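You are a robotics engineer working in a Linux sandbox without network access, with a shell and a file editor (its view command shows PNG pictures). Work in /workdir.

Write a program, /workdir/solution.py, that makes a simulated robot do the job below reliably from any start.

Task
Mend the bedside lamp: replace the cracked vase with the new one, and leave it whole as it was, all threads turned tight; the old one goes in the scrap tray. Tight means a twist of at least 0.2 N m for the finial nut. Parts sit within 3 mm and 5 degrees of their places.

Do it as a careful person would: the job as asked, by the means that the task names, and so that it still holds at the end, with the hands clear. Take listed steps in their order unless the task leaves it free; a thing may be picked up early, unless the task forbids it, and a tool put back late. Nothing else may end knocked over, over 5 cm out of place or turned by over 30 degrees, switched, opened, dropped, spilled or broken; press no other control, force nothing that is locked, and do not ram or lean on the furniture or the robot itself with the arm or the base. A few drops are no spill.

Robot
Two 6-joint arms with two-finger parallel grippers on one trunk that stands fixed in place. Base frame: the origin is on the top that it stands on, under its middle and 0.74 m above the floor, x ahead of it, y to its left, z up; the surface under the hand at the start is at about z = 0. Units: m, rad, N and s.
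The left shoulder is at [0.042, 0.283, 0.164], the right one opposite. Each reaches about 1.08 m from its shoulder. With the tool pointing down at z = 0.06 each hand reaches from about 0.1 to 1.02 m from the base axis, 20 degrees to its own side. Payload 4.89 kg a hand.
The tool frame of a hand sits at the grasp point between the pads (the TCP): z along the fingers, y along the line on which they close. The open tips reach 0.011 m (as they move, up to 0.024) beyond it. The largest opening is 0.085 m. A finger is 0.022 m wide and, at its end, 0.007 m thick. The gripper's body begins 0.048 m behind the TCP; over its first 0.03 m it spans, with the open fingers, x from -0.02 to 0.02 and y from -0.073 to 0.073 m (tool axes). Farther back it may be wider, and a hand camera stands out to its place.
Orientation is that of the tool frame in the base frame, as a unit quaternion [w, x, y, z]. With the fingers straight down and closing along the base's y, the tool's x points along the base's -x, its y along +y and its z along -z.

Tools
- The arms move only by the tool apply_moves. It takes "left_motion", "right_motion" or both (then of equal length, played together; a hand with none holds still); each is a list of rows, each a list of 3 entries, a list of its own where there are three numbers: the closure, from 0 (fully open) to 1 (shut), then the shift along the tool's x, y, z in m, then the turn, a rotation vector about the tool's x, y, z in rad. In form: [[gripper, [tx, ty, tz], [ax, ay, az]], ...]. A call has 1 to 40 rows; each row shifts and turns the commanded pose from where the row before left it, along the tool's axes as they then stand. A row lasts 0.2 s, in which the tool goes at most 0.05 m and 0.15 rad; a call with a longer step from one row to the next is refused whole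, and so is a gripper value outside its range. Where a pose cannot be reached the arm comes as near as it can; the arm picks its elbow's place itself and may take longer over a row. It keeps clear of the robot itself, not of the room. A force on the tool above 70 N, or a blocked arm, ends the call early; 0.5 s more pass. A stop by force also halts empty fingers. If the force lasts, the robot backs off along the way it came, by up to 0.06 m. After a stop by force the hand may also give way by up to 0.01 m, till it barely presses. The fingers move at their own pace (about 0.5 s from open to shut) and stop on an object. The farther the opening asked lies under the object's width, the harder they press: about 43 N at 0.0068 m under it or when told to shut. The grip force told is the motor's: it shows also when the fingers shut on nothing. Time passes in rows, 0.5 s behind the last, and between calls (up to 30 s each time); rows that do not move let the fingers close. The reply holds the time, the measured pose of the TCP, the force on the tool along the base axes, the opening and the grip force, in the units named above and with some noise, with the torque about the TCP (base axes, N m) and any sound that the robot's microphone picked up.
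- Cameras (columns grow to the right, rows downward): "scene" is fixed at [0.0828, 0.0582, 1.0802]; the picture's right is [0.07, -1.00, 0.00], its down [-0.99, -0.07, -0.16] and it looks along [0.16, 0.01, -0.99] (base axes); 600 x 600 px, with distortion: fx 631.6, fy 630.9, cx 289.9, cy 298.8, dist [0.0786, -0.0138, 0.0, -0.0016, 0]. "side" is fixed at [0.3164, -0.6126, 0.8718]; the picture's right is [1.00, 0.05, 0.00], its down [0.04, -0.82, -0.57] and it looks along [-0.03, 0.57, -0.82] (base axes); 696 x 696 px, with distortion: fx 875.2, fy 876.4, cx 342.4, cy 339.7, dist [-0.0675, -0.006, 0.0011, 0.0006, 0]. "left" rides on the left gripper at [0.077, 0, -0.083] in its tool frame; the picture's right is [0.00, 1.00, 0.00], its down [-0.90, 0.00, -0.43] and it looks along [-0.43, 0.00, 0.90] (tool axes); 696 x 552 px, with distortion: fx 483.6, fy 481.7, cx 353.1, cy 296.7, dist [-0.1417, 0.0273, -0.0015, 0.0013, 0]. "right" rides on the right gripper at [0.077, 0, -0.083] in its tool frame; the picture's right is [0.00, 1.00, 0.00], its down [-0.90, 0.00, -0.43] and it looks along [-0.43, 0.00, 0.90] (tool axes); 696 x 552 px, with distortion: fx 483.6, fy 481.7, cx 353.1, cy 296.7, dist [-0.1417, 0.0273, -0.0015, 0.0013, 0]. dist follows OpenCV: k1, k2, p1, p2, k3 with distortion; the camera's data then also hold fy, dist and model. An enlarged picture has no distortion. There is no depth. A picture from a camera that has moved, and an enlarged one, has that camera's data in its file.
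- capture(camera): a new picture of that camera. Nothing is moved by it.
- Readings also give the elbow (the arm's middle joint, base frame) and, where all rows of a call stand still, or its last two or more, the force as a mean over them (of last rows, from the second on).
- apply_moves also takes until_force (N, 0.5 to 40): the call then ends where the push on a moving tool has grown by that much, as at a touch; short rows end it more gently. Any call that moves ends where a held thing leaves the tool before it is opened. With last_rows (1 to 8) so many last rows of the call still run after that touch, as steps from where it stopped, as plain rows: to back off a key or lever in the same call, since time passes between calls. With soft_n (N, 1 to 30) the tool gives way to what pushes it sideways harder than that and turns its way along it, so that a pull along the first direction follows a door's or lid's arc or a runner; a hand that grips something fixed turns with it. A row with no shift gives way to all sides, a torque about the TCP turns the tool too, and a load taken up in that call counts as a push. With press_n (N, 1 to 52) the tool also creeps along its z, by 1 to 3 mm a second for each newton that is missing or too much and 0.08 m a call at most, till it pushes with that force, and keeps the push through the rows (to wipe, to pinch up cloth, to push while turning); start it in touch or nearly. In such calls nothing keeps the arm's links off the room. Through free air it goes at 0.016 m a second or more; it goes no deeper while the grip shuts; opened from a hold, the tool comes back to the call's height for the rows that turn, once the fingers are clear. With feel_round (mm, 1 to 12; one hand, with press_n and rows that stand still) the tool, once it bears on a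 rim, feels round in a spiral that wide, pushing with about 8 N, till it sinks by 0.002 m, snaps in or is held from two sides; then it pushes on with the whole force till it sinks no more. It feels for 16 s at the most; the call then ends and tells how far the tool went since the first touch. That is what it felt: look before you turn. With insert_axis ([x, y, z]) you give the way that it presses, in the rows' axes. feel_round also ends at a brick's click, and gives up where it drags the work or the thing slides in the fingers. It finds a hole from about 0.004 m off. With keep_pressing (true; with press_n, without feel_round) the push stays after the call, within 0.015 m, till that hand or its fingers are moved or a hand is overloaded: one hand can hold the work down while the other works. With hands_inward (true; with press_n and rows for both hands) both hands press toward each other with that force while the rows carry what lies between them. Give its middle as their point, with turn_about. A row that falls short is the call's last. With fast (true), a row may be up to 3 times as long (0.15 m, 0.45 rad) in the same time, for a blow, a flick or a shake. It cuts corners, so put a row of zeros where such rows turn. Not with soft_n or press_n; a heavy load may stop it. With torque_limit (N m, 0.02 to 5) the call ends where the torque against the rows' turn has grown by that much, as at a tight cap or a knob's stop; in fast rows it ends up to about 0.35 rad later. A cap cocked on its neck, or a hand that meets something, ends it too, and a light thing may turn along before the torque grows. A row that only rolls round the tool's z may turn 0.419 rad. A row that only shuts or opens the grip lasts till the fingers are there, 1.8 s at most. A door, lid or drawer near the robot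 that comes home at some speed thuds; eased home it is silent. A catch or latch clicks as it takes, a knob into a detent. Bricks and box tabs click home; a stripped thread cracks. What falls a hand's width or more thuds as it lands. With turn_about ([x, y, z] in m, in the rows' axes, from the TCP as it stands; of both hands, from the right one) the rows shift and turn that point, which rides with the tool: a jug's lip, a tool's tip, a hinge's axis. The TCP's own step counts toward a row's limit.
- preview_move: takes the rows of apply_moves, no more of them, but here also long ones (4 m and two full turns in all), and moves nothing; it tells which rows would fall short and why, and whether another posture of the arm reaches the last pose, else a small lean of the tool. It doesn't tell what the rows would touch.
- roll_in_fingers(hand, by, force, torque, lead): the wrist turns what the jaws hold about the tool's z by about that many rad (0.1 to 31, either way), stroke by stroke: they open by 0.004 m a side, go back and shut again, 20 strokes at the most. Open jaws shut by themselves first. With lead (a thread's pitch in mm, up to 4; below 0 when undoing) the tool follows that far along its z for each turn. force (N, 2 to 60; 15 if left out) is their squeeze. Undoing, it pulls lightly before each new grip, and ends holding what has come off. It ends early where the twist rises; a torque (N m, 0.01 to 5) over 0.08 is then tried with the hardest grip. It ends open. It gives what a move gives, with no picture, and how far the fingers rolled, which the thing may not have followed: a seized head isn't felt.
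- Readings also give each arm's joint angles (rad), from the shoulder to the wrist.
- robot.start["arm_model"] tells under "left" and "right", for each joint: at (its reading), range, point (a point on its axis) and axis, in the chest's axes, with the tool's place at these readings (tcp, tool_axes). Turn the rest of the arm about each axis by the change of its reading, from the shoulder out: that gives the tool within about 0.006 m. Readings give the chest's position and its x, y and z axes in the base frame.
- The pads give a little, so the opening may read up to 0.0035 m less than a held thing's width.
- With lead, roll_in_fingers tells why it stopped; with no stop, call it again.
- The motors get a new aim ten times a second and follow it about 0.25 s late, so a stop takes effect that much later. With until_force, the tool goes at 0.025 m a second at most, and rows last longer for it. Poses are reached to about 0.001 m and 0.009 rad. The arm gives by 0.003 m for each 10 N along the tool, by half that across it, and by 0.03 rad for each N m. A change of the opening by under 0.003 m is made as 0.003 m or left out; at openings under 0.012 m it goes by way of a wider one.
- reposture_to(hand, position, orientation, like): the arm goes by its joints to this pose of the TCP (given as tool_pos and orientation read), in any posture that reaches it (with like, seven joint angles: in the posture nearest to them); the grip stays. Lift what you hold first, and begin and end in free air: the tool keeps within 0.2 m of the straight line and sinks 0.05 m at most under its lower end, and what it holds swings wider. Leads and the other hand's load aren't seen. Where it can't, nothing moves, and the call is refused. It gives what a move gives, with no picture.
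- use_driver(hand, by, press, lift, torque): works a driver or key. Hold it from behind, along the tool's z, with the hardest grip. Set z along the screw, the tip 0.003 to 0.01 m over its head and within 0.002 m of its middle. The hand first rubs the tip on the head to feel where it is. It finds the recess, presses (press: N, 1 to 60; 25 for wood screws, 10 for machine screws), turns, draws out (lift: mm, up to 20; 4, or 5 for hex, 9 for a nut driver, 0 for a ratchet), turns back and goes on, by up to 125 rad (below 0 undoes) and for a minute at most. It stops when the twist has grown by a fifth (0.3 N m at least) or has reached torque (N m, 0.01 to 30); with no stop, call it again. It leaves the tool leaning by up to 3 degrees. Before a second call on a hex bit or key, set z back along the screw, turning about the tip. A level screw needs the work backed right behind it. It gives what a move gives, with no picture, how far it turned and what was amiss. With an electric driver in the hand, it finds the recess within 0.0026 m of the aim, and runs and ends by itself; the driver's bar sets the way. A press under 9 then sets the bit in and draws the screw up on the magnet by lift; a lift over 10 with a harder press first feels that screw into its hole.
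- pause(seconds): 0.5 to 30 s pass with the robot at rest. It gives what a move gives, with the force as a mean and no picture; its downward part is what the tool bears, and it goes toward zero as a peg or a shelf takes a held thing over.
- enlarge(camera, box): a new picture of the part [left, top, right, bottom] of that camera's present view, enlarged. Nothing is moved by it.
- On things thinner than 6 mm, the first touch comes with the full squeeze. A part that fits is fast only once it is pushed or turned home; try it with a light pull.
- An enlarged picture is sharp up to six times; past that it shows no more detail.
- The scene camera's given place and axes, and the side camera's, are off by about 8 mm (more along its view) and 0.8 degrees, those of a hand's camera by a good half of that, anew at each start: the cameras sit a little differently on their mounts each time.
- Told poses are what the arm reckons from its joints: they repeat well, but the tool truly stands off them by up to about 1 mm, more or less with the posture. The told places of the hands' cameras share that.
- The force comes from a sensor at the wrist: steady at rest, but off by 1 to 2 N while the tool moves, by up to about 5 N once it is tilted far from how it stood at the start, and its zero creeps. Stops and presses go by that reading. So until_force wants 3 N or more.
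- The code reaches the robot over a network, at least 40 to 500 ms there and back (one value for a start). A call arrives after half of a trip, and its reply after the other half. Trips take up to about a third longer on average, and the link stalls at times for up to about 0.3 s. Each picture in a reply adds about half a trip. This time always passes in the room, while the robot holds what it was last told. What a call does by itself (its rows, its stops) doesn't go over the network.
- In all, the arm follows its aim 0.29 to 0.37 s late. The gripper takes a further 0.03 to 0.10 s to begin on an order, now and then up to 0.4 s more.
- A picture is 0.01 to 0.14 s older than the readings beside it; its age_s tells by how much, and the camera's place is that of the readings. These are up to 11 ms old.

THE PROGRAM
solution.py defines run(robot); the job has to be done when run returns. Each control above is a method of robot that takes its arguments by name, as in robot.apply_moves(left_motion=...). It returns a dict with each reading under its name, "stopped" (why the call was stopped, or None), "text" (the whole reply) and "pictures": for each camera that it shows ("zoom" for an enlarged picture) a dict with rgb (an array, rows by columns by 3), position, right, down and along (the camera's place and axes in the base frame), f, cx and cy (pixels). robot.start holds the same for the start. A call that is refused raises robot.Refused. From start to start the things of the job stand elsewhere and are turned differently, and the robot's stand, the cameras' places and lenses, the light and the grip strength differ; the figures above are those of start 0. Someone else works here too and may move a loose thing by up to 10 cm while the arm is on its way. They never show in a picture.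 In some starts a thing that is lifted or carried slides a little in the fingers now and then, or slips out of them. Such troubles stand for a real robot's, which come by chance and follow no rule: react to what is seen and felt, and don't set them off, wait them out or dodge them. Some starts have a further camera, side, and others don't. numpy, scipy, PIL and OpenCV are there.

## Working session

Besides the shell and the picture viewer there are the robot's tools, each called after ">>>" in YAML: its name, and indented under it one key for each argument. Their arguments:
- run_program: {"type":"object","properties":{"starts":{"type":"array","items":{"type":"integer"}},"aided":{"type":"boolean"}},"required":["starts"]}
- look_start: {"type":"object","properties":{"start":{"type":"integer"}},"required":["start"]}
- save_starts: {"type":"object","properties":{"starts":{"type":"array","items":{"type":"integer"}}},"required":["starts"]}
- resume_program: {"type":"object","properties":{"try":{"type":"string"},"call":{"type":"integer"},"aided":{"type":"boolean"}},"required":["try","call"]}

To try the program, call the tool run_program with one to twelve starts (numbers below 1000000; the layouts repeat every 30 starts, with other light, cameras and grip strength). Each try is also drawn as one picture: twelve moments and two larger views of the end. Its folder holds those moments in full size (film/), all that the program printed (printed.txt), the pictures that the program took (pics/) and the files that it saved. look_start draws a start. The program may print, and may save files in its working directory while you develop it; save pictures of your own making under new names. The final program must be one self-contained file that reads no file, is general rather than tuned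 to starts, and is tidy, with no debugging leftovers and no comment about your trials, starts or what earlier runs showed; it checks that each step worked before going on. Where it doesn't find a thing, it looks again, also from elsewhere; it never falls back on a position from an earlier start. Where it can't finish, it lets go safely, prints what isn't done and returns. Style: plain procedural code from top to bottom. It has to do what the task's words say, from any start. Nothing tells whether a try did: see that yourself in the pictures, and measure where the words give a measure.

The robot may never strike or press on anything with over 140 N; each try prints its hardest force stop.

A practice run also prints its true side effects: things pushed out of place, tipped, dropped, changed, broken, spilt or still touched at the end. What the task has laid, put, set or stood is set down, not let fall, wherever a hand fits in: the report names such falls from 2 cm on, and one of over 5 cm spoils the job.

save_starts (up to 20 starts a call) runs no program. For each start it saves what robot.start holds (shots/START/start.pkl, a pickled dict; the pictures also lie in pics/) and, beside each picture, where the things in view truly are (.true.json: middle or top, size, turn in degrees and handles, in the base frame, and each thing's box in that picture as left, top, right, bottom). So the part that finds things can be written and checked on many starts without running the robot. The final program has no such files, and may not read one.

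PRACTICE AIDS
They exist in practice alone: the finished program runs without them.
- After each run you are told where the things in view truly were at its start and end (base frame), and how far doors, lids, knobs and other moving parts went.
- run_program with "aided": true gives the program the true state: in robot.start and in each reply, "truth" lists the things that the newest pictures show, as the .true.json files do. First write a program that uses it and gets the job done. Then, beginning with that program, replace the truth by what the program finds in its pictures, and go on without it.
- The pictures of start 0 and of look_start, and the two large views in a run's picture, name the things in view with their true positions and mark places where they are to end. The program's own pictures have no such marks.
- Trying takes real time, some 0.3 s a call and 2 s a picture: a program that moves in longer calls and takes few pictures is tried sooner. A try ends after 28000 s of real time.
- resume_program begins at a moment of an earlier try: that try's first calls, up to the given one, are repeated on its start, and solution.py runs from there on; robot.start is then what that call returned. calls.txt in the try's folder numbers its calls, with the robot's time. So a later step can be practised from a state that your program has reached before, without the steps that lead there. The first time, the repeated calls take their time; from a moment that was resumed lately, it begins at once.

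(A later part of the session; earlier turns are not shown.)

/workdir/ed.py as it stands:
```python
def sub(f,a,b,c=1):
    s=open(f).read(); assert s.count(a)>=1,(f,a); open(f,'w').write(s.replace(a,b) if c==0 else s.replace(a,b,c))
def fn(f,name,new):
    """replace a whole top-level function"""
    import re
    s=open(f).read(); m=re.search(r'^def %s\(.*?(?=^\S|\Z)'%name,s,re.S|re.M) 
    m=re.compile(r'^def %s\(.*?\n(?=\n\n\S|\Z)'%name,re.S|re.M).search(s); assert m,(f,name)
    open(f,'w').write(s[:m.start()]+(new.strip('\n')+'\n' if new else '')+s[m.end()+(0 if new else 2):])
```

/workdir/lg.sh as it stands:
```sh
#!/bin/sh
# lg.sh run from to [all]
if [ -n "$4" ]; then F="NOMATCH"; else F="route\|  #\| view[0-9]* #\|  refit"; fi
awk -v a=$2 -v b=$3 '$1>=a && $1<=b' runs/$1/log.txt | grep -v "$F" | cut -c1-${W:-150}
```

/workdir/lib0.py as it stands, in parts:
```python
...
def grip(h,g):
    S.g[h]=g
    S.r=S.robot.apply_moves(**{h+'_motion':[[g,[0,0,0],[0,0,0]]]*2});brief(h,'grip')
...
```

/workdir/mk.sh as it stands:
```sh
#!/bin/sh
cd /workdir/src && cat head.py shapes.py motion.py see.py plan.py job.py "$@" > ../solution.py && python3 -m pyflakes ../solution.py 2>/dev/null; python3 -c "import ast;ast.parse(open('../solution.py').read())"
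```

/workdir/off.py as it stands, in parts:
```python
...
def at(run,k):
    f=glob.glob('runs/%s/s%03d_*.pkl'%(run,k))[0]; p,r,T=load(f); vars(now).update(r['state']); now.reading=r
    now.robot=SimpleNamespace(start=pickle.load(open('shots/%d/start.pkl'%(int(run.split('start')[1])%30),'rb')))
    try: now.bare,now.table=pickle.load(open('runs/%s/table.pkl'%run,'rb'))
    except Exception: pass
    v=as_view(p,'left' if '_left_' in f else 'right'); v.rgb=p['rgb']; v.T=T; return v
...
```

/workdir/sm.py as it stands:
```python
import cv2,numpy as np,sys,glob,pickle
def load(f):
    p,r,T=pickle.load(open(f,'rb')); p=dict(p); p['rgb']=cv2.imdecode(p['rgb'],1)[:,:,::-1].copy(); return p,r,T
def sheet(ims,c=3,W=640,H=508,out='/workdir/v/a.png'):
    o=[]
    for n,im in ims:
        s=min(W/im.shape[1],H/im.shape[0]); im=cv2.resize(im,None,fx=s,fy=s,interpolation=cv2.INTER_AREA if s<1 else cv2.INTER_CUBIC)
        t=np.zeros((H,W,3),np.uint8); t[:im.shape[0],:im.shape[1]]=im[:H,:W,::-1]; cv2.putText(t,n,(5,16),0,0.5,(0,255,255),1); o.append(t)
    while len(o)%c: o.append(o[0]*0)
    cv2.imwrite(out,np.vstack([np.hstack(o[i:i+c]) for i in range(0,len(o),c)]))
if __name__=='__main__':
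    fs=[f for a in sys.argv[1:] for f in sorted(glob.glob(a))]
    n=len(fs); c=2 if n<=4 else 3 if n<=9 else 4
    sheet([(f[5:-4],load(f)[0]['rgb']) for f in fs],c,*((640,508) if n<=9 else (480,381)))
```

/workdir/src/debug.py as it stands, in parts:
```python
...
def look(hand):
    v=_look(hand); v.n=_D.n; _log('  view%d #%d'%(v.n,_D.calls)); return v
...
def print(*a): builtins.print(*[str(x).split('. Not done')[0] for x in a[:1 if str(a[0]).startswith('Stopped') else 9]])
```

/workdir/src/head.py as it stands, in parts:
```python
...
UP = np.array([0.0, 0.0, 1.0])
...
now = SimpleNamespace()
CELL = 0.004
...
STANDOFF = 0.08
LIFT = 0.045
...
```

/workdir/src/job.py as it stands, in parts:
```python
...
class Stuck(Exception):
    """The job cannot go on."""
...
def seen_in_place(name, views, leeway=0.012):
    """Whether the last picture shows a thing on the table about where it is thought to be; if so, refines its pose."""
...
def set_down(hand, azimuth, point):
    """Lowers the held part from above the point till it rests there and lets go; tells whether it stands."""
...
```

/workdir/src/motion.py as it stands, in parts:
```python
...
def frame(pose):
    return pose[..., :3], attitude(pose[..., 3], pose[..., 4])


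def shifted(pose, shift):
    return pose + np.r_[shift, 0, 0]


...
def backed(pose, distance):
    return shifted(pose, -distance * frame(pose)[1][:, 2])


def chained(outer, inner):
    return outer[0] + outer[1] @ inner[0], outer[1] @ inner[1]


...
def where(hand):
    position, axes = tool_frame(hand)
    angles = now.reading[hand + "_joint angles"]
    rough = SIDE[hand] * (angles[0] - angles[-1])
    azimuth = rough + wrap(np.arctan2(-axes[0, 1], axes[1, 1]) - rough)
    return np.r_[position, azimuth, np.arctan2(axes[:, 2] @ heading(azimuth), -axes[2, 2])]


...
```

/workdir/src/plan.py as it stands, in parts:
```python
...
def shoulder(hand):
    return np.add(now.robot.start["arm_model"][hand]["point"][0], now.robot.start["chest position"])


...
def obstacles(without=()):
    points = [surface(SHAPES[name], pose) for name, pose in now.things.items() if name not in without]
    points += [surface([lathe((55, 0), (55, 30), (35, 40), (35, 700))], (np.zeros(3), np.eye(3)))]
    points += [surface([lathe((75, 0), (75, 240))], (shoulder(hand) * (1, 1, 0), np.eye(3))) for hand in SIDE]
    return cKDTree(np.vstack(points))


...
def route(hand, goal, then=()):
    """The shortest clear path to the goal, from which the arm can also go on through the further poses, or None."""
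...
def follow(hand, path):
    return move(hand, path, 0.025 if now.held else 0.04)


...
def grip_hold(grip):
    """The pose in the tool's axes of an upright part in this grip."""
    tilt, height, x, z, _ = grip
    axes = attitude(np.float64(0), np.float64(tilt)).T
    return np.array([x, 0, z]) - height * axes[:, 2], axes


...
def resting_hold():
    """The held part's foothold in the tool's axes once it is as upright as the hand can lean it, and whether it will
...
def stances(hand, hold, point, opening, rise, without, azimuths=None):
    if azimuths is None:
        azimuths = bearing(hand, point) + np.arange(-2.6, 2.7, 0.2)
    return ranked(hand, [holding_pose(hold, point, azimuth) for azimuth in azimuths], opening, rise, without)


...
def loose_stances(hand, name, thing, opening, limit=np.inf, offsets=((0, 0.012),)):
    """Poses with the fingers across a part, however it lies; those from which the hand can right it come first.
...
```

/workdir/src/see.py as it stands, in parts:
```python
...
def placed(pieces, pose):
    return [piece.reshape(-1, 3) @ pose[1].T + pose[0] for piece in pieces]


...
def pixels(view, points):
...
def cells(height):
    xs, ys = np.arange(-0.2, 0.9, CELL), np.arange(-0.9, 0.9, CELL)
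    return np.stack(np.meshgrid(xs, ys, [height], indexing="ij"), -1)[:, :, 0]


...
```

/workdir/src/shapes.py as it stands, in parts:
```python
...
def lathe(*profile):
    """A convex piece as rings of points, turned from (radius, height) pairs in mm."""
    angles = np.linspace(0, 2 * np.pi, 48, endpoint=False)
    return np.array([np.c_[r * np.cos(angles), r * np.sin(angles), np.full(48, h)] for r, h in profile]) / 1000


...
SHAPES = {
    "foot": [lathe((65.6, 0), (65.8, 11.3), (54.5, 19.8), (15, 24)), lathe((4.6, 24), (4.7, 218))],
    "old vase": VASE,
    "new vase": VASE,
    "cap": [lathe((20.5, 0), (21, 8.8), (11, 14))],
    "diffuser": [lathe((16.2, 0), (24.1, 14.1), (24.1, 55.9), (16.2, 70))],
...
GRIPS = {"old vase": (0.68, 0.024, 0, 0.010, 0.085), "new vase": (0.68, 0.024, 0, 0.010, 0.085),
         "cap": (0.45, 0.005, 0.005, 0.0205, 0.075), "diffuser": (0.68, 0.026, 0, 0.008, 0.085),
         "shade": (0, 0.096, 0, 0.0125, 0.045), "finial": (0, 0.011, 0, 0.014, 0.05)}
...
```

```bash
cd /workdir; for s in 11 12 23 24 25; do echo == $s; awk '/> take_from_ring/{f=1} f' runs/022_start$s/log.txt | grep "  #\|still_held\|approach" | grep -v view | sed -n '2,11p' | cut -c1-135; done
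```

```text
== 11
 154.1   approach right ([0.2981, 0.0726, 0.2407, 2.2644, 0.7],[0.2981, 0.0726, 0.2407, -0.8772, -0.7],[0.2925, 0.0795, 0.2414, 2.2644,
 158.5     #83 r [0.2978, 0.0729, 0.2413, 2.2677, 0.6998] F[-0.4, -1.5, -1.5] T-0.08 w0.0339 
 159.6     #84 r [0.298, 0.0732, 0.2402, 2.2668, 0.696] F[-1.1, -0.9, -1.5] T-0.1 w0.0339 
 160.8     #85 r [0.2975, 0.0721, 0.2415, 2.2684, 0.699] F[-0.5, -0.7, -1.8] T-0.04 w0.0339 
 161.9     #86 r [0.2979, 0.0731, 0.2401, 2.2684, 0.699] F[-1.1, -1.1, -0.9] T-0.09 w0.0339 
 165.4     #87 r [0.2981, 0.0732, 0.2203, 2.2669, 0.7004] F[-0.3, -0.4, 0.1] T-0.04 w0.0339 STOP[stopped in row 14 (right hand): the fo
 166.9     #88 r [0.2978, 0.0735, 0.2222, 2.268, 0.7015] F[-2.0, -1.0, 4.1] T-0.1 w0.0256 
 168.1    #89 r [0.2981, 0.0731, 0.2392, 2.266, 0.6995] F[-1.2, -0.8, -1.5] T-0.08 w0.0000 STOP[stopped in row 2 (right hand): the held
 168.1  still_held right -> False err [-159.5, -36.0, 197.0] tilt 148
 170.0     #90 r [0.2981, 0.073, 0.2395, 2.2667, 0.6987] F[-0.5, -1.1, -1.6] T-0.07 w0.0848 
== 12
 144.5   approach right ([0.3463, 0.0213, 0.2407, 2.2166, 0.7],[0.3463, 0.0213, 0.2407, -0.925, -0.7],[0.341, 0.0284, 0.2414, 2.2166, 0
 148.7     #86 r [0.3467, 0.0198, 0.2393, 2.2164, 0.6964] F[1.2, -0.8, 1.0] T0.08 w0.0340 
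 149.7     #87 r [0.3462, 0.0208, 0.2403, 2.2167, 0.7012] F[1.2, -0.9, 0.9] T0.09 w0.0340 
 150.7     #88 r [0.3464, 0.0208, 0.2411, 2.2166, 0.7024] F[1.2, -0.7, 0.8] T0.09 w0.0340 
 151.7     #89 r [0.3462, 0.0217, 0.2411, 2.2147, 0.6961] F[1.2, -1.1, 0.3] T0.07 w0.0340 
 155.0     #90 r [0.3461, 0.0218, 0.2202, 2.217, 0.6956] F[0.9, -0.9, 1.9] T0.06 w0.0343 STOP[stopped in row 13 (right hand): the force
 156.4     #91 r [0.3462, 0.0216, 0.2202, 2.2153, 0.6953] F[1.2, -1.8, 0.9] T0.06 w0.0264 
 157.6    #92 r [0.346, 0.0218, 0.2402, 2.2164, 0.6995] F[0.7, -0.7, -1.1] T0.05 w0.0264 
 159.0    #93 r [0.3458, 0.0216, 0.2939, 2.2153, 0.6953] F[0.9, -0.5, -1.3] T0.07 w0.0264 
 159.0  still_held right -> True err [0.8, -1.0, -2.3] tilt 57
== 23
 150.6   approach right ([0.3004, -0.0247, 0.2407, 2.3736, 0.7],[0.3004, -0.0247, 0.2407, -0.7679, -0.7],[0.294, -0.0186, 0.2414, 2.373
 154.8     #84 r [0.3004, -0.0255, 0.2398, 2.381, 0.6985] F[-0.8, 0.3, -0.7] T-0.06 w0.0340 
 155.9     #85 r [0.3005, -0.0253, 0.2411, 2.3702, 0.6992] F[-0.9, 0.8, -1.1] T-0.04 w0.0340 
 156.9     #86 r [0.3011, -0.024, 0.24, 2.3702, 0.6992] F[-1.2, 0.3, -1.0] T-0.11 w0.0340 
 158.1     #87 r [0.2999, -0.0243, 0.2407, 2.3772, 0.7027] F[-1.1, 0.8, -1.1] T-0.08 w0.0340 
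 161.9     #88 r [0.3008, -0.025, 0.2147, 2.3771, 0.7004] F[-1.1, 0.5, -0.6] T-0.06 w0.0340 STOP[stopped in row 16 (right hand): the fo
 163.4     #89 r [0.3008, -0.025, 0.2148, 2.3771, 0.7004] F[-1.2, 0.6, -0.3] T-0.05 w0.0272 
 164.7    #90 r [0.3007, -0.0249, 0.235, 2.3784, 0.7031] F[-1.3, 0.7, -2.5] T-0.1 w0.0272 
 166.2    #91 r [0.3001, -0.0251, 0.2887, 2.3772, 0.7027] F[-1.4, 0.5, -2.9] T-0.12 w0.0272 
 166.2  still_held right -> True err [-7.2, 6.7, -3.4] tilt 61 SLID [-8.6  0.2  9.1]
== 24
 138.2   approach right ([0.2875, 0.0329, 0.2407, 1.2043, -0.7],[0.2875, 0.0329, 0.2407, -1.9373, 0.7],[0.2843, 0.0246, 0.2414, 1.2043,
 142.1     #85 r [0.2884, 0.0334, 0.24, 1.2017, -0.704] F[1.5, -0.5, 1.9] T-0.12 w0.0346 
 143.0     #86 r [0.2873, 0.0325, 0.2408, 1.2018, -0.6998] F[0.7, 0.1, 1.2] T-0.03 w0.0346 
 146.3     #87 r [0.2872, 0.0327, 0.2199, 1.2053, -0.7037] F[1.3, 0.3, 3.2] T-0.14 w0.0346 STOP[stopped in row 13 (right hand): the for
 147.7     #88 r [0.2874, 0.0329, 0.22, 1.2072, -0.7018] F[2.8, 0.6, 1.6] T-0.15 w0.0253 
 148.8    #89 r [0.287, 0.0319, 0.2395, 1.2072, -0.7018] F[1.3, 0.4, 0.1] T-0.09 w0.0253 
 150.1    #90 r [0.287, 0.0319, 0.2942, 1.2074, -0.7044] F[1.7, -0.1, 0.0] T-0.13 w0.0253 
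 150.1  still_held right -> True err [-0.2, -0.4, 0.2] tilt 60
 154.4     #93 r [0.329, 0.1568, 0.0839, 0.3072, -0.1001] F[0.7, -0.1, -0.5] T0.0 w0.0253 
 154.4   still_held right -> True err [-0.7, -0.5, 0.5] tilt 26
== 25
 150.7   approach right ([0.3504, -0.0252, 0.2407, 2.3736, 0.7],[0.3504, -0.0252, 0.2407, -0.7679, -0.7],[0.3441, -0.019, 0.2414, 2.373
 155.0     #85 r [0.3496, -0.0257, 0.2404, 2.3786, 0.7007] F[0.2, -0.5, 0.7] T0.02 w0.0340 
 156.0     #86 r [0.3505, -0.0255, 0.2406, 2.3694, 0.7023] F[0.0, -0.4, 0.6] T0.01 w0.0340 
 160.0     #87 r [0.3511, -0.0254, 0.2139, 2.3697, 0.704] F[0.2, -0.4, 0.6] T0.04 w0.0340 STOP[stopped in row 16 (right hand): the forc
 161.4     #88 r [0.3512, -0.0254, 0.214, 2.3694, 0.7023] F[0.7, -0.8, 0.6] T0.05 w0.0316 
 162.7    #89 r [0.3501, -0.0256, 0.2336, 2.3694, 0.7023] F[-0.5, -0.4, -1.1] T-0.01 w0.0316 
 164.2    #90 r [0.3507, -0.0252, 0.2883, 2.3698, 0.6975] F[-0.4, -0.5, -0.8] T-0.03 w0.0316 
 164.2  still_held right -> True err [1.8, 1.5, -3.7] tilt 78
 169.0     #93 r [0.4034, -0.1518, 0.0783, 1.1399, 0.1026] F[-0.2, -0.2, -0.8] T0.0 w0.0316 
 169.0   still_held right -> True err [2.2, -3.0, -3.5] tilt 61
```

```bash
cd /workdir && W=200 ./lg.sh 022_start17 246 330; grep -c "route" runs/022_start17/log.txt; awk '$1>=310 && $1<=317' runs/022_start17/log.txt | grep "route\|UNRE" | head -8; echo; W=150 ./lg.sh 022_start11 228 300 | grep -v recognise
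```

```text
 249.1    recognise old vase (view28,view29) -> ([0.1564, -0.0252, 0.0289],ax[0.1, 0.99, -0.03])
 249.1    inspect right old vase -> view28 err [-1.3, 1.2, 1.7] tilt 95
 249.1   locate  -> view28 err [-1.3, 1.2, 1.7] tilt 95
 249.1   > restage right old vase view28
 262.4    approach right ([0.1607, 0.0176, 0.0394, -1.6531, 0.25],[0.1605, 0.0147, 0.0398, -1.6531, 0.0],[0.1608, 0.0182, 0.0392, 1.4885, -0.3],..7) -> [0.1608, 0.0182, 0.0392, 1.4885, -0.3]
 262.4    seen_in_place old vase (view28,view30) -> True err [-1.4, 0.9, 1.7] tilt 95
 266.7    seen_in_place old vase (view28,view30,view31) -> True err [-1.2, 0.7, 1.7] tilt 95
 273.1    still_held right -> True err [-0.9, 1.4, 1.9] tilt 95
 273.1    > set_aside old vase right
 278.1     still_held right -> True err [-0.0, 1.9, 2.4] tilt 96
 283.1     lower right 0.030 -> True
 285.6    set_aside  -> False
 285.6   restage  -> False
 285.6   > locate right old vase
 286.8    recognise old vase (view34) -> ([-0.042, 0.1416, 0.0376],ax[0.5, 0.84, -0.23])
 295.8    recognise old vase (view34,view35) -> ([-0.0432, 0.1403, 0.0289],ax[0.52, 0.85, -0.03])
 295.8    inspect right old vase -> view34 err [-1.0, 0.6, 1.7] tilt 95
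 295.8   locate  -> view34 err [-1.0, 0.6, 1.7] tilt 95
 295.8   > restage right old vase view34
 306.1    approach right ([-0.0207, 0.177, 0.0394, 4.164, 0.25],[-0.0196, 0.1789, 0.0386, 4.164, 0.45],[-0.0204, 0.1775, 0.0392, 1.0224, -0.3]) -> [-0.0207, 0.177, 0.0394, 4.164, 0.25]
 306.1    seen_in_place old vase (view34,view36) -> True err [-0.9, 0.9, 1.7] tilt 95
 310.3    seen_in_place old vase (view34,view36,view37) -> True err [-0.5, 1.1, 1.7] tilt 95
 316.9    still_held right -> True err [-0.6, 0.4, 2.0] tilt 94
 316.9    > set_aside old vase right
 316.9 > give_up_hold right
58
 316.9     route [0.0091, 0.1872, 0.0907, 0.6465, -1.25] -> None
 316.9     route [0.0091, 0.1671, 0.0907, 0.6422, -1.25] -> None
 316.9     route [0.0103, 0.2053, 0.0907, 0.4506, -1.25] -> None
 316.9     route [-0.0112, 0.1674, 0.0907, 0.6771, -1.25] -> None
 316.9     route [-0.0099, 0.1856, 0.0907, 0.4803, -1.25] -> None
 316.9     route [0.0103, 0.2253, 0.0907, 0.4544, -1.25] -> None
 316.9     route [0.0278, 0.1685, 0.0907, 0.8072, -1.25] -> None
 316.9     route [0.0293, 0.1668, 0.0907, 0.6072, -1.25] -> None

 231.9   inspect right finial -> view22 err [0.2, -0.4, -0.5] tilt 84
 231.9  locate  -> view22 err [0.2, -0.4, -0.5] tilt 84
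 231.9  > restage right finial view22
 237.1   approach right ([0.1652, -0.0941, 0.027, 2.8407, 0.25],[0.1674, -0.0948, 0.0275, 2.8407, 0.45],[0.1714, -0.096, 0.0251, -0.3009, -0.9],..49) 
 237.1   seen_in_place finial (view22,view24) -> True err [0.4, -0.5, -0.5] tilt 84
 241.8   seen_in_place finial (view22,view24,view25) -> True err [0.4, -0.5, -0.5] tilt 84
 248.7   still_held right -> False err [-4.2, -0.7, 26.0] tilt 102
 248.7   > give_up_hold right
 251.6    !! MOVED finial [0.172, -0.093, 0.013] -> [0.169, -0.084, 0.014] tilt 84
 253.1  restage  -> False
 253.1  > locate right finial
 260.7   inspect right finial -> view26 err [0.4, 0.2, -0.5] tilt 84
 260.7  locate  -> view26 err [0.4, 0.2, -0.5] tilt 84
 260.7  > restage right finial view26
 265.8   approach right ([0.1685, -0.0834, 0.027, 2.7643, 0.25],[0.1706, -0.0842, 0.0275, 2.7643, 0.45],[0.1745, -0.0858, 0.0251, -0.3773, -0.9],..53)
 265.8   seen_in_place finial (view26,view28) -> True err [0.6, 0.2, -0.5] tilt 84
 270.5   seen_in_place finial (view26,view28,view29) -> True err [0.6, 0.1, -0.5] tilt 84
 277.3   still_held right -> True err [0.1, -0.3, -0.4] tilt 85
 277.3   > set_aside finial right
 282.5   set_aside  -> False
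 282.5   > give_up_hold right
 286.0  restage  -> False
 286.0  > locate right finial
 291.4   inspect right finial -> view31 err [-0.1, 0.3, 0.0] tilt 0
 291.4  locate  -> view31 err [-0.1, 0.3, 0.0] tilt 0
 291.4  > restage right finial view31
 296.0   approach right ([0.1467, -0.1096, 0.0272, 1.0472, -0.3],[0.1449, -0.1091, 0.0272, 1.5708, -0.3],[0.1449, -0.1127, 0.025, 1.0472, 0.0],..47) -
 296.0   seen_in_place finial (view31,view33) -> True err [0.1, 0.2, 0.0] tilt 0
```

```bash
cd /workdir && W=170 ./lg.sh 022_start13 133 232 | tail -32; cat > t27.py <<'E'
from off import *
import re
log=open('runs/022_start13/log.txt').read()
ks=[int(k) for k in re.findall(r'view(\d+) #',log)]
a,b=map(int,re.findall(r'recognise finial \(view(\d+),view(\d+)\)',log)[0])
ims=[]
for k in (a,b):
    v=at('022_start13',k); ims.append((str(k),v.rgb))
print(shoulder('left'),shoulder('right'),v.T['finial'])
P=np.vstack(placed([lathe((75,0),(75,240))],(shoulder('left')*(1,1,0),I)))
for (n,im),k in zip(ims,(a,b)):
    v=at('022_start13',k)
    for u,w in zip(*pixels(v,P)): cv2.circle(im,(int(u),int(w)),2,(255,0,0),-1)
sheet(ims,2)
E
python3 t27.py
```

```text
 148.6   recognise finial (view15) -> ([0.0834, 0.3387, 0.0135],ax[-0.79, -0.61, 0.0])
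 151.5   recognise finial (view15,view16) -> ([0.0837, 0.3385, 0.0135],ax[-0.8, -0.59, 0.0])
 151.5   inspect right finial -> view15 err [-0.6, 0.6, -0.5] tilt 85
 151.5  locate  -> view15 err [-0.6, 0.6, -0.5] tilt 85
 151.5  > restage right finial view15
 151.5   approach right () -> None
 151.5   approach right () -> None
 151.5   approach right () -> None
 151.5  clear_round finial -> False
 151.5  > call_in_left 
 176.0  > locate left finial
 180.1   recognise finial (view19) -> None
 180.1   inspect left finial -> None err [1.4, 1.6, 0.5] tilt 90
 180.1   UNREACHABLE [0.0889, 0.3436, 0.3591, 0.6444, -0.3]
 180.1   UNREACHABLE [0.0889, 0.3436, 0.3591, 0.6444, -0.3]
 180.1   UNREACHABLE [0.0889, 0.3436, 0.3591, 0.6444, -0.3]
 180.1   UNREACHABLE [0.0889, 0.3436, 0.3591, 0.6444, -0.3]
 180.1   UNREACHABLE [0.0066, 0.2818, 0.349, 0.6444, 0.0]
 180.1   UNREACHABLE [0.0066, 0.2818, 0.349, 0.6444, 0.0]
 183.5   recognise finial (view20) -> ([0.0794, 0.3314, 0.0217],ax[-0.66, -0.34, -0.67])
 183.5   UNREACHABLE [0.0934, 0.3219, 0.311, -0.2822, -0.3]
 183.5   UNREACHABLE [0.0934, 0.3219, 0.311, -0.2822, -0.3]
 187.1   recognise finial (view21) -> None
 187.1   inspect left finial -> None err [-0.6, -1.7, -1.3] tilt 90
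 197.3   recognise finial (view22,view23,view24) -> ([0.0836, 0.3327, 0.0135],ax[-0.77, -0.64, 0.0])
 202.7   recognise finial (view25) -> None
 202.7   inspect left finial -> None err [2.0, -4.9, 0.5] tilt 90
 220.2   recognise finial (view26,view27,view28,..4) -> ([0.0764, 0.3308, 0.0],ax[0.0, 0.0, 1.0])
 228.0   recognise finial (view30) -> None
 228.0   inspect left finial -> None err [6.4, 2.8, 2.0] tilt 90
 228.0  locate  -> None err [6.4, 2.8, 2.0] tilt 90
 228.0  > restage left finial None
[0.06  0.42  0.164] [ 0.06  -0.42   0.164] {'name': 'finial nut', 'centre': [0.072, 0.329, 0.014], 'size': [0.027, 0.027, 0.03], 'yaw': -53.0, 'tilt': 85, 'foot_top_z': [-0.005, 0.033]}
```

View /workdir/v/a.png

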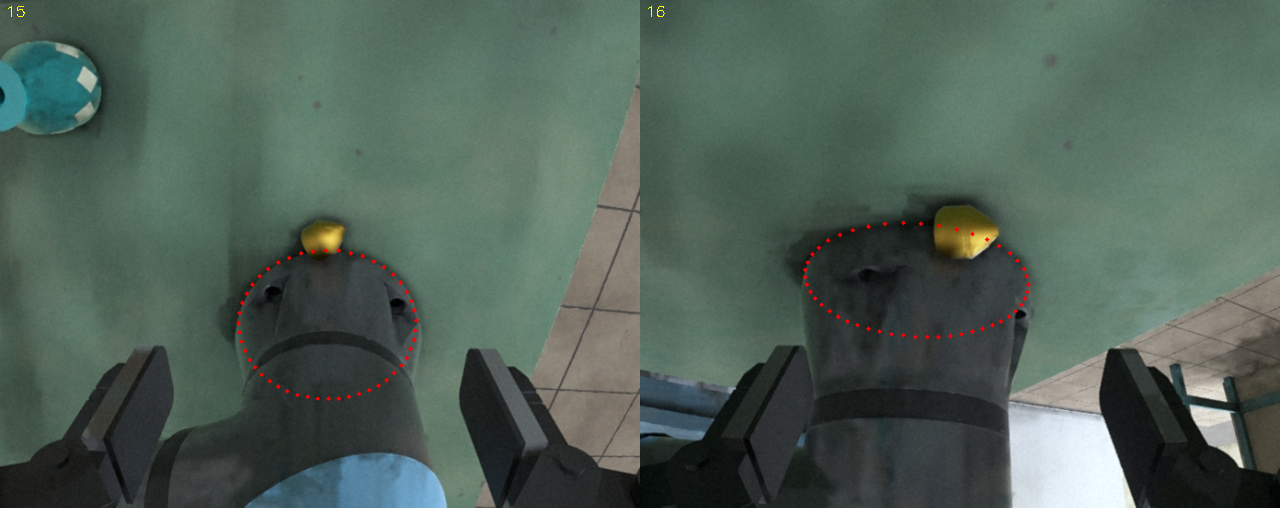

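```bash
cd /workdir && cat > e36.py <<'E'
from ed import *
j='src/job.py'
fn('src/plan.py','free_places','''
def free_places(name, for_long):
    """Places on the bare table for a part, the best first, all with room round them. For a long stay they are out of
    the lanes and near the lamp; for a short one, where the right arm moves most freely."""
    points = np.vstack(placed(SHAPES[name], (np.zeros(3), np.eye(3))))
    radius, height = points[:, 0].max(), points[:, 2].max()
    places = cells(0)[::5, ::5].reshape(-1, 3)
    bare, inland = (CELL * cv2.distanceTransform(area, cv2.DIST_L2, 5)[::5, ::5].ravel() - radius
                    for area in (now.bare, now.table))
    gap = cKDTree(obstacles([name]).data[::3, :2]).query(places[:, :2], distance_upper_bound=0.3)[0] - radius
    reach = np.linalg.norm(places - shoulder("right") * (1, 1, 0), axis=1)
    cost = 1.5 * np.abs(reach - np.clip(reach, 0.42, 0.62)) - 3 * np.minimum(inland, 0.1)
    if for_long:
        lanes = now.lanes[now.lanes[:, 2] - now.lanes[:, 3] < height + 0.015]
        aside = (np.linalg.norm(places[:, None, :2] - lanes[:, :2], axis=2) - lanes[:, 3]).min(1, initial=1.0) - radius
        cost += np.linalg.norm(places - now.things["foot"][0], axis=1)
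        cost -= 4 * np.minimum(gap, 0.08) + 20 * np.minimum(aside, 0.02)
    else:
        cost += 4 * np.maximum(0.2 - places[:, 0], 0) - 4 * np.minimum(gap, 0.15)
    usable = (bare > 0.01) & (inland > 0.03) & (gap > 0.025) & (reach > 0.33)
    return places[usable][np.argsort(cost[usable])]
''')
fn(j,'set_aside','''
def set_aside(name, hand="right"):
    """Puts the held part on a free place from which the right hand can take it again; tells whether it stands there.

    If this grip can't right it, it is laid so that the next one can."""
    grip, (hold, stands), tried = GRIPS[name], resting_hold(), []
    azimuths = where(hand)[3] + np.arange(-3, 4) * np.pi / 3 if name == "shade" else None
    for point in free_places(name, stands)[:600]:
        if len(tried) > 16 or any(np.linalg.norm(point - other) < 0.05 for other in tried):
            continue
        if not stances("right", grip_hold(grip), point, grip[4], LIFT, [name], azimuths):
            continue
        poses = stances(hand, hold, point, grip[4], LIFT, [name], azimuths)
        if not stands:
            poses = [pose for pose in poses if loose_stances("right", name, chained(frame(pose), now.hold), grip[4], 0.3)]
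        for pose in poses[:1] + poses[1:][-1:]:
            path = route(hand, shifted(pose, LIFT * UP), [pose, backed(pose, STANDOFF)])
            if path:
                return follow(hand, path) and set_down(hand, pose[3], point) and seen_in_place(name, [look(hand)], 0.02)
        tried += [point] * bool(poses)
    raise Stuck(f"there is no free place for the {name}")
''')
E
python3 e36.py; ./mk.sh debug.py; echo built
```

```text
built
```

>>> run_program:
  starts: [10,11,12,13,14,15,16,17,18,19]
  aided: true

```text
start 10: the program ran to its end; ended at 601 s after 361 calls; force stops 0; side effects: none; picture: runs/023_start10/film.png
truly, at the start (base frame, m): new vase middle [0.278, 0.301, 0.043], turned 132.0 degrees; opal diffuser middle [0.325, 0.1, 0.158], turned -90.0 degrees; pleated bedside shade middle [0.325, 0.1, 0.161], turned -90.0 degrees; finial nut middle [0.325, 0.1, 0.224], turned -90.0 degrees; cracked vase middle [0.325, 0.1, 0.067], turned -90.0 degrees; old scrap top [0.327, -0.165, 0.004], turned -63.0 degrees; leaflet middle [0.603, 0.048, 0.133], turned -85.0 degrees
truly, at the end (base frame, m): new vase middle [0.325, 0.101, 0.067], turned 120.0 degrees; brass vase cap middle [0.325, 0.101, 0.116], turned -83.0 degrees; opal diffuser middle [0.324, 0.1, 0.158], turned -83.0 degrees; pleated bedside shade middle [0.325, 0.1, 0.161], turned -91.0 degrees; finial nut middle [0.325, 0.1, 0.224], turned 55.0 degrees; cracked vase middle [0.329, -0.164, 0.047], turned 175.0 degrees; old scrap top [0.327, -0.165, 0.004], turned -63.0 degrees; weighted lamp foot middle [0.325, 0.1, 0.109], turned -90.0 degrees; leaflet middle [0.603, 0.048, 0.133], turned -85.0 degrees
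The lamp is mended and the cracked vase is in the scrap tray.
cpu 48 peck1:cap moved:diffuser@377 TTrue

start 11: the program ran to its end; ended at 706 s after 411 calls; force stops 0; side effects: none; picture: runs/023_start11/film.png
truly, at the start (base frame, m): new vase middle [0.081, 0.197, 0.043], turned 154.0 degrees; brass vase cap middle [0.275, 0.1, 0.116], turned -90.0 degrees; opal diffuser middle [0.275, 0.1, 0.158], turned -90.0 degrees; pleated bedside shade middle [0.275, 0.1, 0.161], turned -90.0 degrees; finial nut middle [0.275, 0.1, 0.224], turned -90.0 degrees; cracked vase middle [0.275, 0.1, 0.067], turned -90.0 degrees; old scrap top [0.395, -0.23, 0.004], turned -88.0 degrees; leaflet middle [0.562, 0.097, 0.133], turned -82.0 degrees
truly, at the end (base frame, m): new vase middle [0.276, 0.1, 0.067], turned 99.0 degrees; opal diffuser middle [0.275, 0.099, 0.158], turned -89.0 degrees; pleated bedside shade middle [0.275, 0.1, 0.161], turned -90.0 degrees; finial nut middle [0.275, 0.1, 0.224], turned 110.0 degrees; cracked vase middle [0.396, -0.23, 0.047], turned 169.0 degrees; old scrap top [0.395, -0.23, 0.004], turned -88.0 degrees; weighted lamp foot middle [0.275, 0.1, 0.109], turned -90.0 degrees; leaflet middle [0.562, 0.097, 0.133], turned -82.0 degrees
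The lamp is mended and the cracked vase is in the scrap tray.
cpu 47 give_up_hold:cap@228 peck1:new peck2:cap slid:finial@551 screw_on-no:finial@560 moved:finial@573 TTrue

start 12: the program ran to its end; ended at 591 s after 356 calls; force stops 0; side effects: none; picture: runs/023_start12/film.png
truly, at the start (base frame, m): new vase middle [0.178, 0.27, 0.043], turned -169.0 degrees; opal diffuser middle [0.325, 0.05, 0.158], turned -90.0 degrees; pleated bedside shade middle [0.325, 0.05, 0.161], turned -90.0 degrees; finial nut middle [0.325, 0.05, 0.224], turned -90.0 degrees; old scrap top [0.327, -0.291, 0.004], turned -116.0 degrees; leaflet middle [0.565, 0.012, 0.133], turned -82.0 degrees
truly, at the end (base frame, m): new vase middle [0.325, 0.05, 0.067], turned 168.0 degrees; brass vase cap middle [0.325, 0.051, 0.116], turned -87.0 degrees; opal diffuser middle [0.325, 0.05, 0.158], turned -89.0 degrees; pleated bedside shade middle [0.325, 0.05, 0.161], turned -90.0 degrees; finial nut middle [0.325, 0.05, 0.224], turned 63.0 degrees; cracked vase middle [0.329, -0.291, 0.047], turned 132.0 degrees; old scrap top [0.327, -0.291, 0.004], turned -116.0 degrees; weighted lamp foot middle [0.325, 0.05, 0.109], turned -90.0 degrees; leaflet middle [0.565, 0.012, 0.133], turned -82.0 degrees
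The lamp is mended and the cracked vase is in the scrap tray.
cpu 43 peck1:cap TTrue

start 13: the program ran to its end; ended at 641 s after 396 calls; force stops 0; side effects: none; picture: runs/023_start13/film.png
truly, at the start (base frame, m): new vase middle [0.26, 0.239, 0.043], turned 126.0 degrees; opal diffuser middle [0.275, 0.1, 0.158], turned -90.0 degrees; pleated bedside shade middle [0.275, 0.1, 0.161], turned -90.0 degrees; finial nut middle [0.275, 0.1, 0.224], turned -90.0 degrees; cracked vase middle [0.275, 0.1, 0.067], turned -90.0 degrees; old scrap top [0.39, -0.225, 0.004], turned -95.0 degrees; leaflet middle [0.535, 0.126, 0.133], turned -76.0 degrees; scrap tray middle [0.39, -0.225, 0.015], turned -95.0 degrees
truly, at the end (base frame, m): new vase middle [0.274, 0.1, 0.067], turned 130.0 degrees; brass vase cap middle [0.275, 0.101, 0.116], turned -79.0 degrees; opal diffuser middle [0.275, 0.1, 0.158], turned -101.0 degrees; pleated bedside shade middle [0.275, 0.101, 0.161], turned -91.0 degrees; finial nut middle [0.275, 0.1, 0.224], turned 53.0 degrees; cracked vase middle [0.389, -0.224, 0.047], turned 169.0 degrees; old scrap top [0.39, -0.225, 0.004], turned -95.0 degrees; weighted lamp foot middle [0.275, 0.1, 0.109], turned -90.0 degrees; leaflet middle [0.535, 0.126, 0.133], turned -76.0 degrees
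The lamp is mended and the cracked vase is in the scrap tray.
cpu 72 moved:cap@312 seen_in_place-no:cap@312 restage:('cap',)@321 peck2:cap TTrue

start 14: the program ran to its end; ended at 760 s after 454 calls; force stops 0; side effects: none; picture: runs/023_start14/film.png
truly, at the start (base frame, m): new vase middle [0.178, 0.206, 0.043], turned -145.0 degrees; opal diffuser middle [0.275, 0.05, 0.158], turned -90.0 degrees; pleated bedside shade middle [0.275, 0.05, 0.161], turned -90.0 degrees; finial nut middle [0.275, 0.05, 0.224], turned -90.0 degrees; cracked vase middle [0.275, 0.05, 0.067], turned -90.0 degrees; old scrap top [0.315, -0.182, 0.004], turned -123.0 degrees; leaflet middle [0.565, 0.016, 0.133], turned -98.0 degrees; scrap tray middle [0.315, -0.182, 0.015], turned -123.0 degrees
truly, at the end (base frame, m): new vase middle [0.276, 0.051, 0.067], turned 164.0 degrees; brass vase cap middle [0.276, 0.05, 0.116], turned -83.0 degrees; opal diffuser middle [0.276, 0.05, 0.158], turned -102.0 degrees; pleated bedside shade middle [0.275, 0.05, 0.161], turned -92.0 degrees; finial nut middle [0.275, 0.051, 0.224], turned 55.0 degrees; cracked vase middle [0.316, -0.183, 0.047], turned -166.0 degrees; old scrap top [0.315, -0.182, 0.004], turned -123.0 degrees; weighted lamp foot middle [0.275, 0.051, 0.109], turned -91.0 degrees; leaflet middle [0.565, 0.016, 0.133], turned -98.0 degrees; scrap tray middle [0.315, -0.182, 0.015], turned -123.0 degrees
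The lamp is mended and the cracked vase is in the scrap tray.
cpu 50 peck7:new peck3:cap peck4:dif peck5:sha TTrue

start 15: the program ran to its end; ended at 683 s after 385 calls; force stops 0; side effects: none; picture: runs/023_start15/film.png
truly, at the start (base frame, m): new vase middle [0.248, 0.228, 0.043], turned 86.0 degrees; brass vase cap middle [0.275, 0.1, 0.116], turned -90.0 degrees; opal diffuser middle [0.275, 0.1, 0.158], turned -90.0 degrees; pleated bedside shade middle [0.275, 0.1, 0.161], turned -90.0 degrees; finial nut middle [0.275, 0.1, 0.224], turned -90.0 degrees; cracked vase middle [0.275, 0.1, 0.067], turned -90.0 degrees; old scrap top [0.255, -0.164, 0.004], turned -60.0 degrees; leaflet middle [0.564, 0.109, 0.133], turned -85.0 degrees
truly, at the end (base frame, m): new vase middle [0.274, 0.099, 0.067], turned 90.0 degrees; brass vase cap middle [0.274, 0.099, 0.116], turned -6.0 degrees; opal diffuser middle [0.275, 0.099, 0.158], turned -84.0 degrees; pleated bedside shade middle [0.274, 0.099, 0.161], turned -90.0 degrees; finial nut middle [0.275, 0.1, 0.224], turned 59.0 degrees; cracked vase middle [0.254, -0.164, 0.047], turned -23.0 degrees; weighted lamp foot middle [0.275, 0.1, 0.109], turned -90.0 degrees; leaflet middle [0.564, 0.109, 0.133], turned -85.0 degrees
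The lamp is mended and the cracked vase is in the scrap tray.
cpu 53 moved:finial@508 seen_in_place-no:finial@508 restage:('finial',)@517 slid:finial@534 TTrue

start 16: the program ran to its end; ended at 730 s after 454 calls; force stops 0; side effects: none; picture: runs/023_start16/film.png
truly, at the start (base frame, m): new vase middle [0.141, 0.214, 0.043], turned 99.0 degrees; opal diffuser middle [0.275, 0.1, 0.158], turned -90.0 degrees; pleated bedside shade middle [0.275, 0.1, 0.161], turned -90.0 degrees; finial nut middle [0.275, 0.1, 0.224], turned -90.0 degrees; cracked vase middle [0.275, 0.1, 0.067], turned -90.0 degrees; old scrap top [0.288, -0.148, 0.004], turned -87.0 degrees; leaflet middle [0.491, 0.021, 0.133], turned -88.0 degrees; weighted lamp foot middle [0.275, 0.1, 0.109], turned -90.0 degrees; scrap tray middle [0.288, -0.148, 0.015], turned -87.0 degrees
truly, at the end (base frame, m): new vase middle [0.275, 0.1, 0.067], turned 84.0 degrees; brass vase cap middle [0.275, 0.1, 0.116], turned -85.0 degrees; opal diffuser middle [0.275, 0.1, 0.158], turned -101.0 degrees; pleated bedside shade middle [0.275, 0.1, 0.161], turned -90.0 degrees; finial nut middle [0.274, 0.1, 0.224], turned 47.0 degrees; cracked vase middle [0.287, -0.149, 0.047], turned -165.0 degrees; old scrap top [0.288, -0.148, 0.004], turned -87.0 degrees; weighted lamp foot middle [0.274, 0.1, 0.109], turned -90.0 degrees; leaflet middle [0.491, 0.021, 0.133], turned -88.0 degrees; scrap tray middle [0.288, -0.148, 0.015], turned -87.0 degrees
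The lamp is mended and the cracked vase is in the scrap tray.
cpu 115 scrap-no:old vase@246 scrap-no:old vase@304 slid:old vase@349 give_up_hold:old vase@351 moved:old vase@352 moved:new vase@417 moved:new vase@417 seen_in_place-no:new vase@417 peck1:cap TTrue

start 17: the program ran to its end; ended at 404 s after 258 calls; force stops 0; side effects: none; picture: runs/023_start17/film.png
truly, at the start (base frame, m): new vase middle [0.255, 0.227, 0.043], turned -142.0 degrees; brass vase cap middle [0.275, 0.1, 0.116], turned -90.0 degrees; opal diffuser middle [0.275, 0.1, 0.158], turned -90.0 degrees; pleated bedside shade middle [0.275, 0.1, 0.161], turned -90.0 degrees; finial nut middle [0.275, 0.1, 0.224], turned -90.0 degrees; cracked vase middle [0.275, 0.1, 0.067], turned -90.0 degrees; old scrap top [0.353, -0.204, 0.004], turned -94.0 degrees; leaflet middle [0.528, 0.148, 0.133], turned -90.0 degrees
truly, at the end (base frame, m): new vase middle [0.001, 0.181, 0.043], turned -149.0 degrees; brass vase cap middle [0.341, -0.039, 0.007], turned -95.0 degrees; opal diffuser middle [0.139, 0.02, 0.035], turned -24.0 degrees; pleated bedside shade middle [0.541, -0.18, 0.048], turned -150.0 degrees; finial nut middle [0.121, 0.179, 0.015], turned -133.0 degrees; cracked vase middle [0.353, -0.202, 0.047], turned 163.0 degrees; old scrap top [0.353, -0.204, 0.004], turned -94.0 degrees; weighted lamp foot middle [0.275, 0.1, 0.109], turned -90.0 degrees
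Stopped: the new vase could not be picked up
cpu 68 restage:('new vase',)@252 seen_in_place-no:new vase@297 seen_in_place-no:new vase@314 seen_in_place-no:new vase@332 seen_in_place-no:new vase@349 seen_in_place-no:new vase@366 seen_in_place-no:new vase@383 seen_in_place-no:new vase@401

start 18: the program ran to its end; ended at 694 s after 393 calls; force stops 0; side effects: none; picture: runs/023_start18/film.png
truly, at the start (base frame, m): new vase middle [0.176, 0.193, 0.043], turned -137.0 degrees; opal diffuser middle [0.325, 0.1, 0.158], turned -90.0 degrees; pleated bedside shade middle [0.325, 0.1, 0.161], turned -90.0 degrees; finial nut middle [0.325, 0.1, 0.224], turned -90.0 degrees; cracked vase middle [0.325, 0.1, 0.067], turned -90.0 degrees; old scrap top [0.367, -0.214, 0.004], turned -56.0 degrees; leaflet middle [0.568, 0.128, 0.133], turned -101.0 degrees; scrap tray middle [0.367, -0.214, 0.015], turned -56.0 degrees; weighted lamp foot middle [0.325, 0.1, 0.109], turned -90.0 degrees
truly, at the end (base frame, m): new vase middle [0.326, 0.1, 0.067], turned -140.0 degrees; brass vase cap middle [0.326, 0.101, 0.116], turned -82.0 degrees; opal diffuser middle [0.325, 0.1, 0.158], turned -90.0 degrees; pleated bedside shade middle [0.326, 0.1, 0.161], turned -92.0 degrees; finial nut middle [0.325, 0.1, 0.224], turned 51.0 degrees; cracked vase middle [0.372, -0.215, 0.047], turned -47.0 degrees; old scrap top [0.367, -0.214, 0.004], turned -56.0 degrees; weighted lamp foot middle [0.325, 0.1, 0.109], turned -90.0 degrees; leaflet middle [0.568, 0.128, 0.133], turned -101.0 degrees
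The lamp is mended and the cracked vase is in the scrap tray.
cpu 54 moved:new vase@288 moved:new vase@288 peck6:cap peck1:sha TTrue

start 19: the program ran to its end; ended at 644 s after 427 calls; force stops 0; side effects: none; picture: runs/023_start19/film.png
truly, at the start (base frame, m): new vase middle [0.394, 0.014, 0.043], turned 61.0 degrees; brass vase cap middle [0.275, 0.0, 0.116], turned -90.0 degrees; opal diffuser middle [0.275, 0.0, 0.158], turned -90.0 degrees; pleated bedside shade middle [0.275, 0.0, 0.161], turned -90.0 degrees; finial nut middle [0.275, 0.0, 0.224], turned -90.0 degrees; cracked vase middle [0.275, 0.0, 0.067], turned -90.0 degrees; old scrap top [0.409, -0.284, 0.004], turned -94.0 degrees; leaflet middle [0.565, 0.065, 0.133], turned -90.0 degrees; weighted lamp foot middle [0.275, 0.0, 0.109], turned -90.0 degrees
truly, at the end (base frame, m): new vase middle [0.276, 0.0, 0.067], turned 103.0 degrees; brass vase cap middle [0.275, 0.001, 0.116], turned -86.0 degrees; opal diffuser middle [0.275, 0.0, 0.158], turned 109.0 degrees; pleated bedside shade middle [0.275, 0.0, 0.161], turned -90.0 degrees; finial nut middle [0.275, 0.0, 0.224], turned 55.0 degrees; cracked vase middle [0.411, -0.284, 0.047], turned 121.0 degrees; old scrap top [0.409, -0.284, 0.004], turned -94.0 degrees; weighted lamp foot middle [0.275, 0.0, 0.109], turned -90.0 degrees; leaflet middle [0.565, 0.065, 0.133], turned -90.0 degrees
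The lamp is mended and the cracked vase is in the scrap tray.
cpu 60 peck4:new thread-no:new vase@328 TTrue
```

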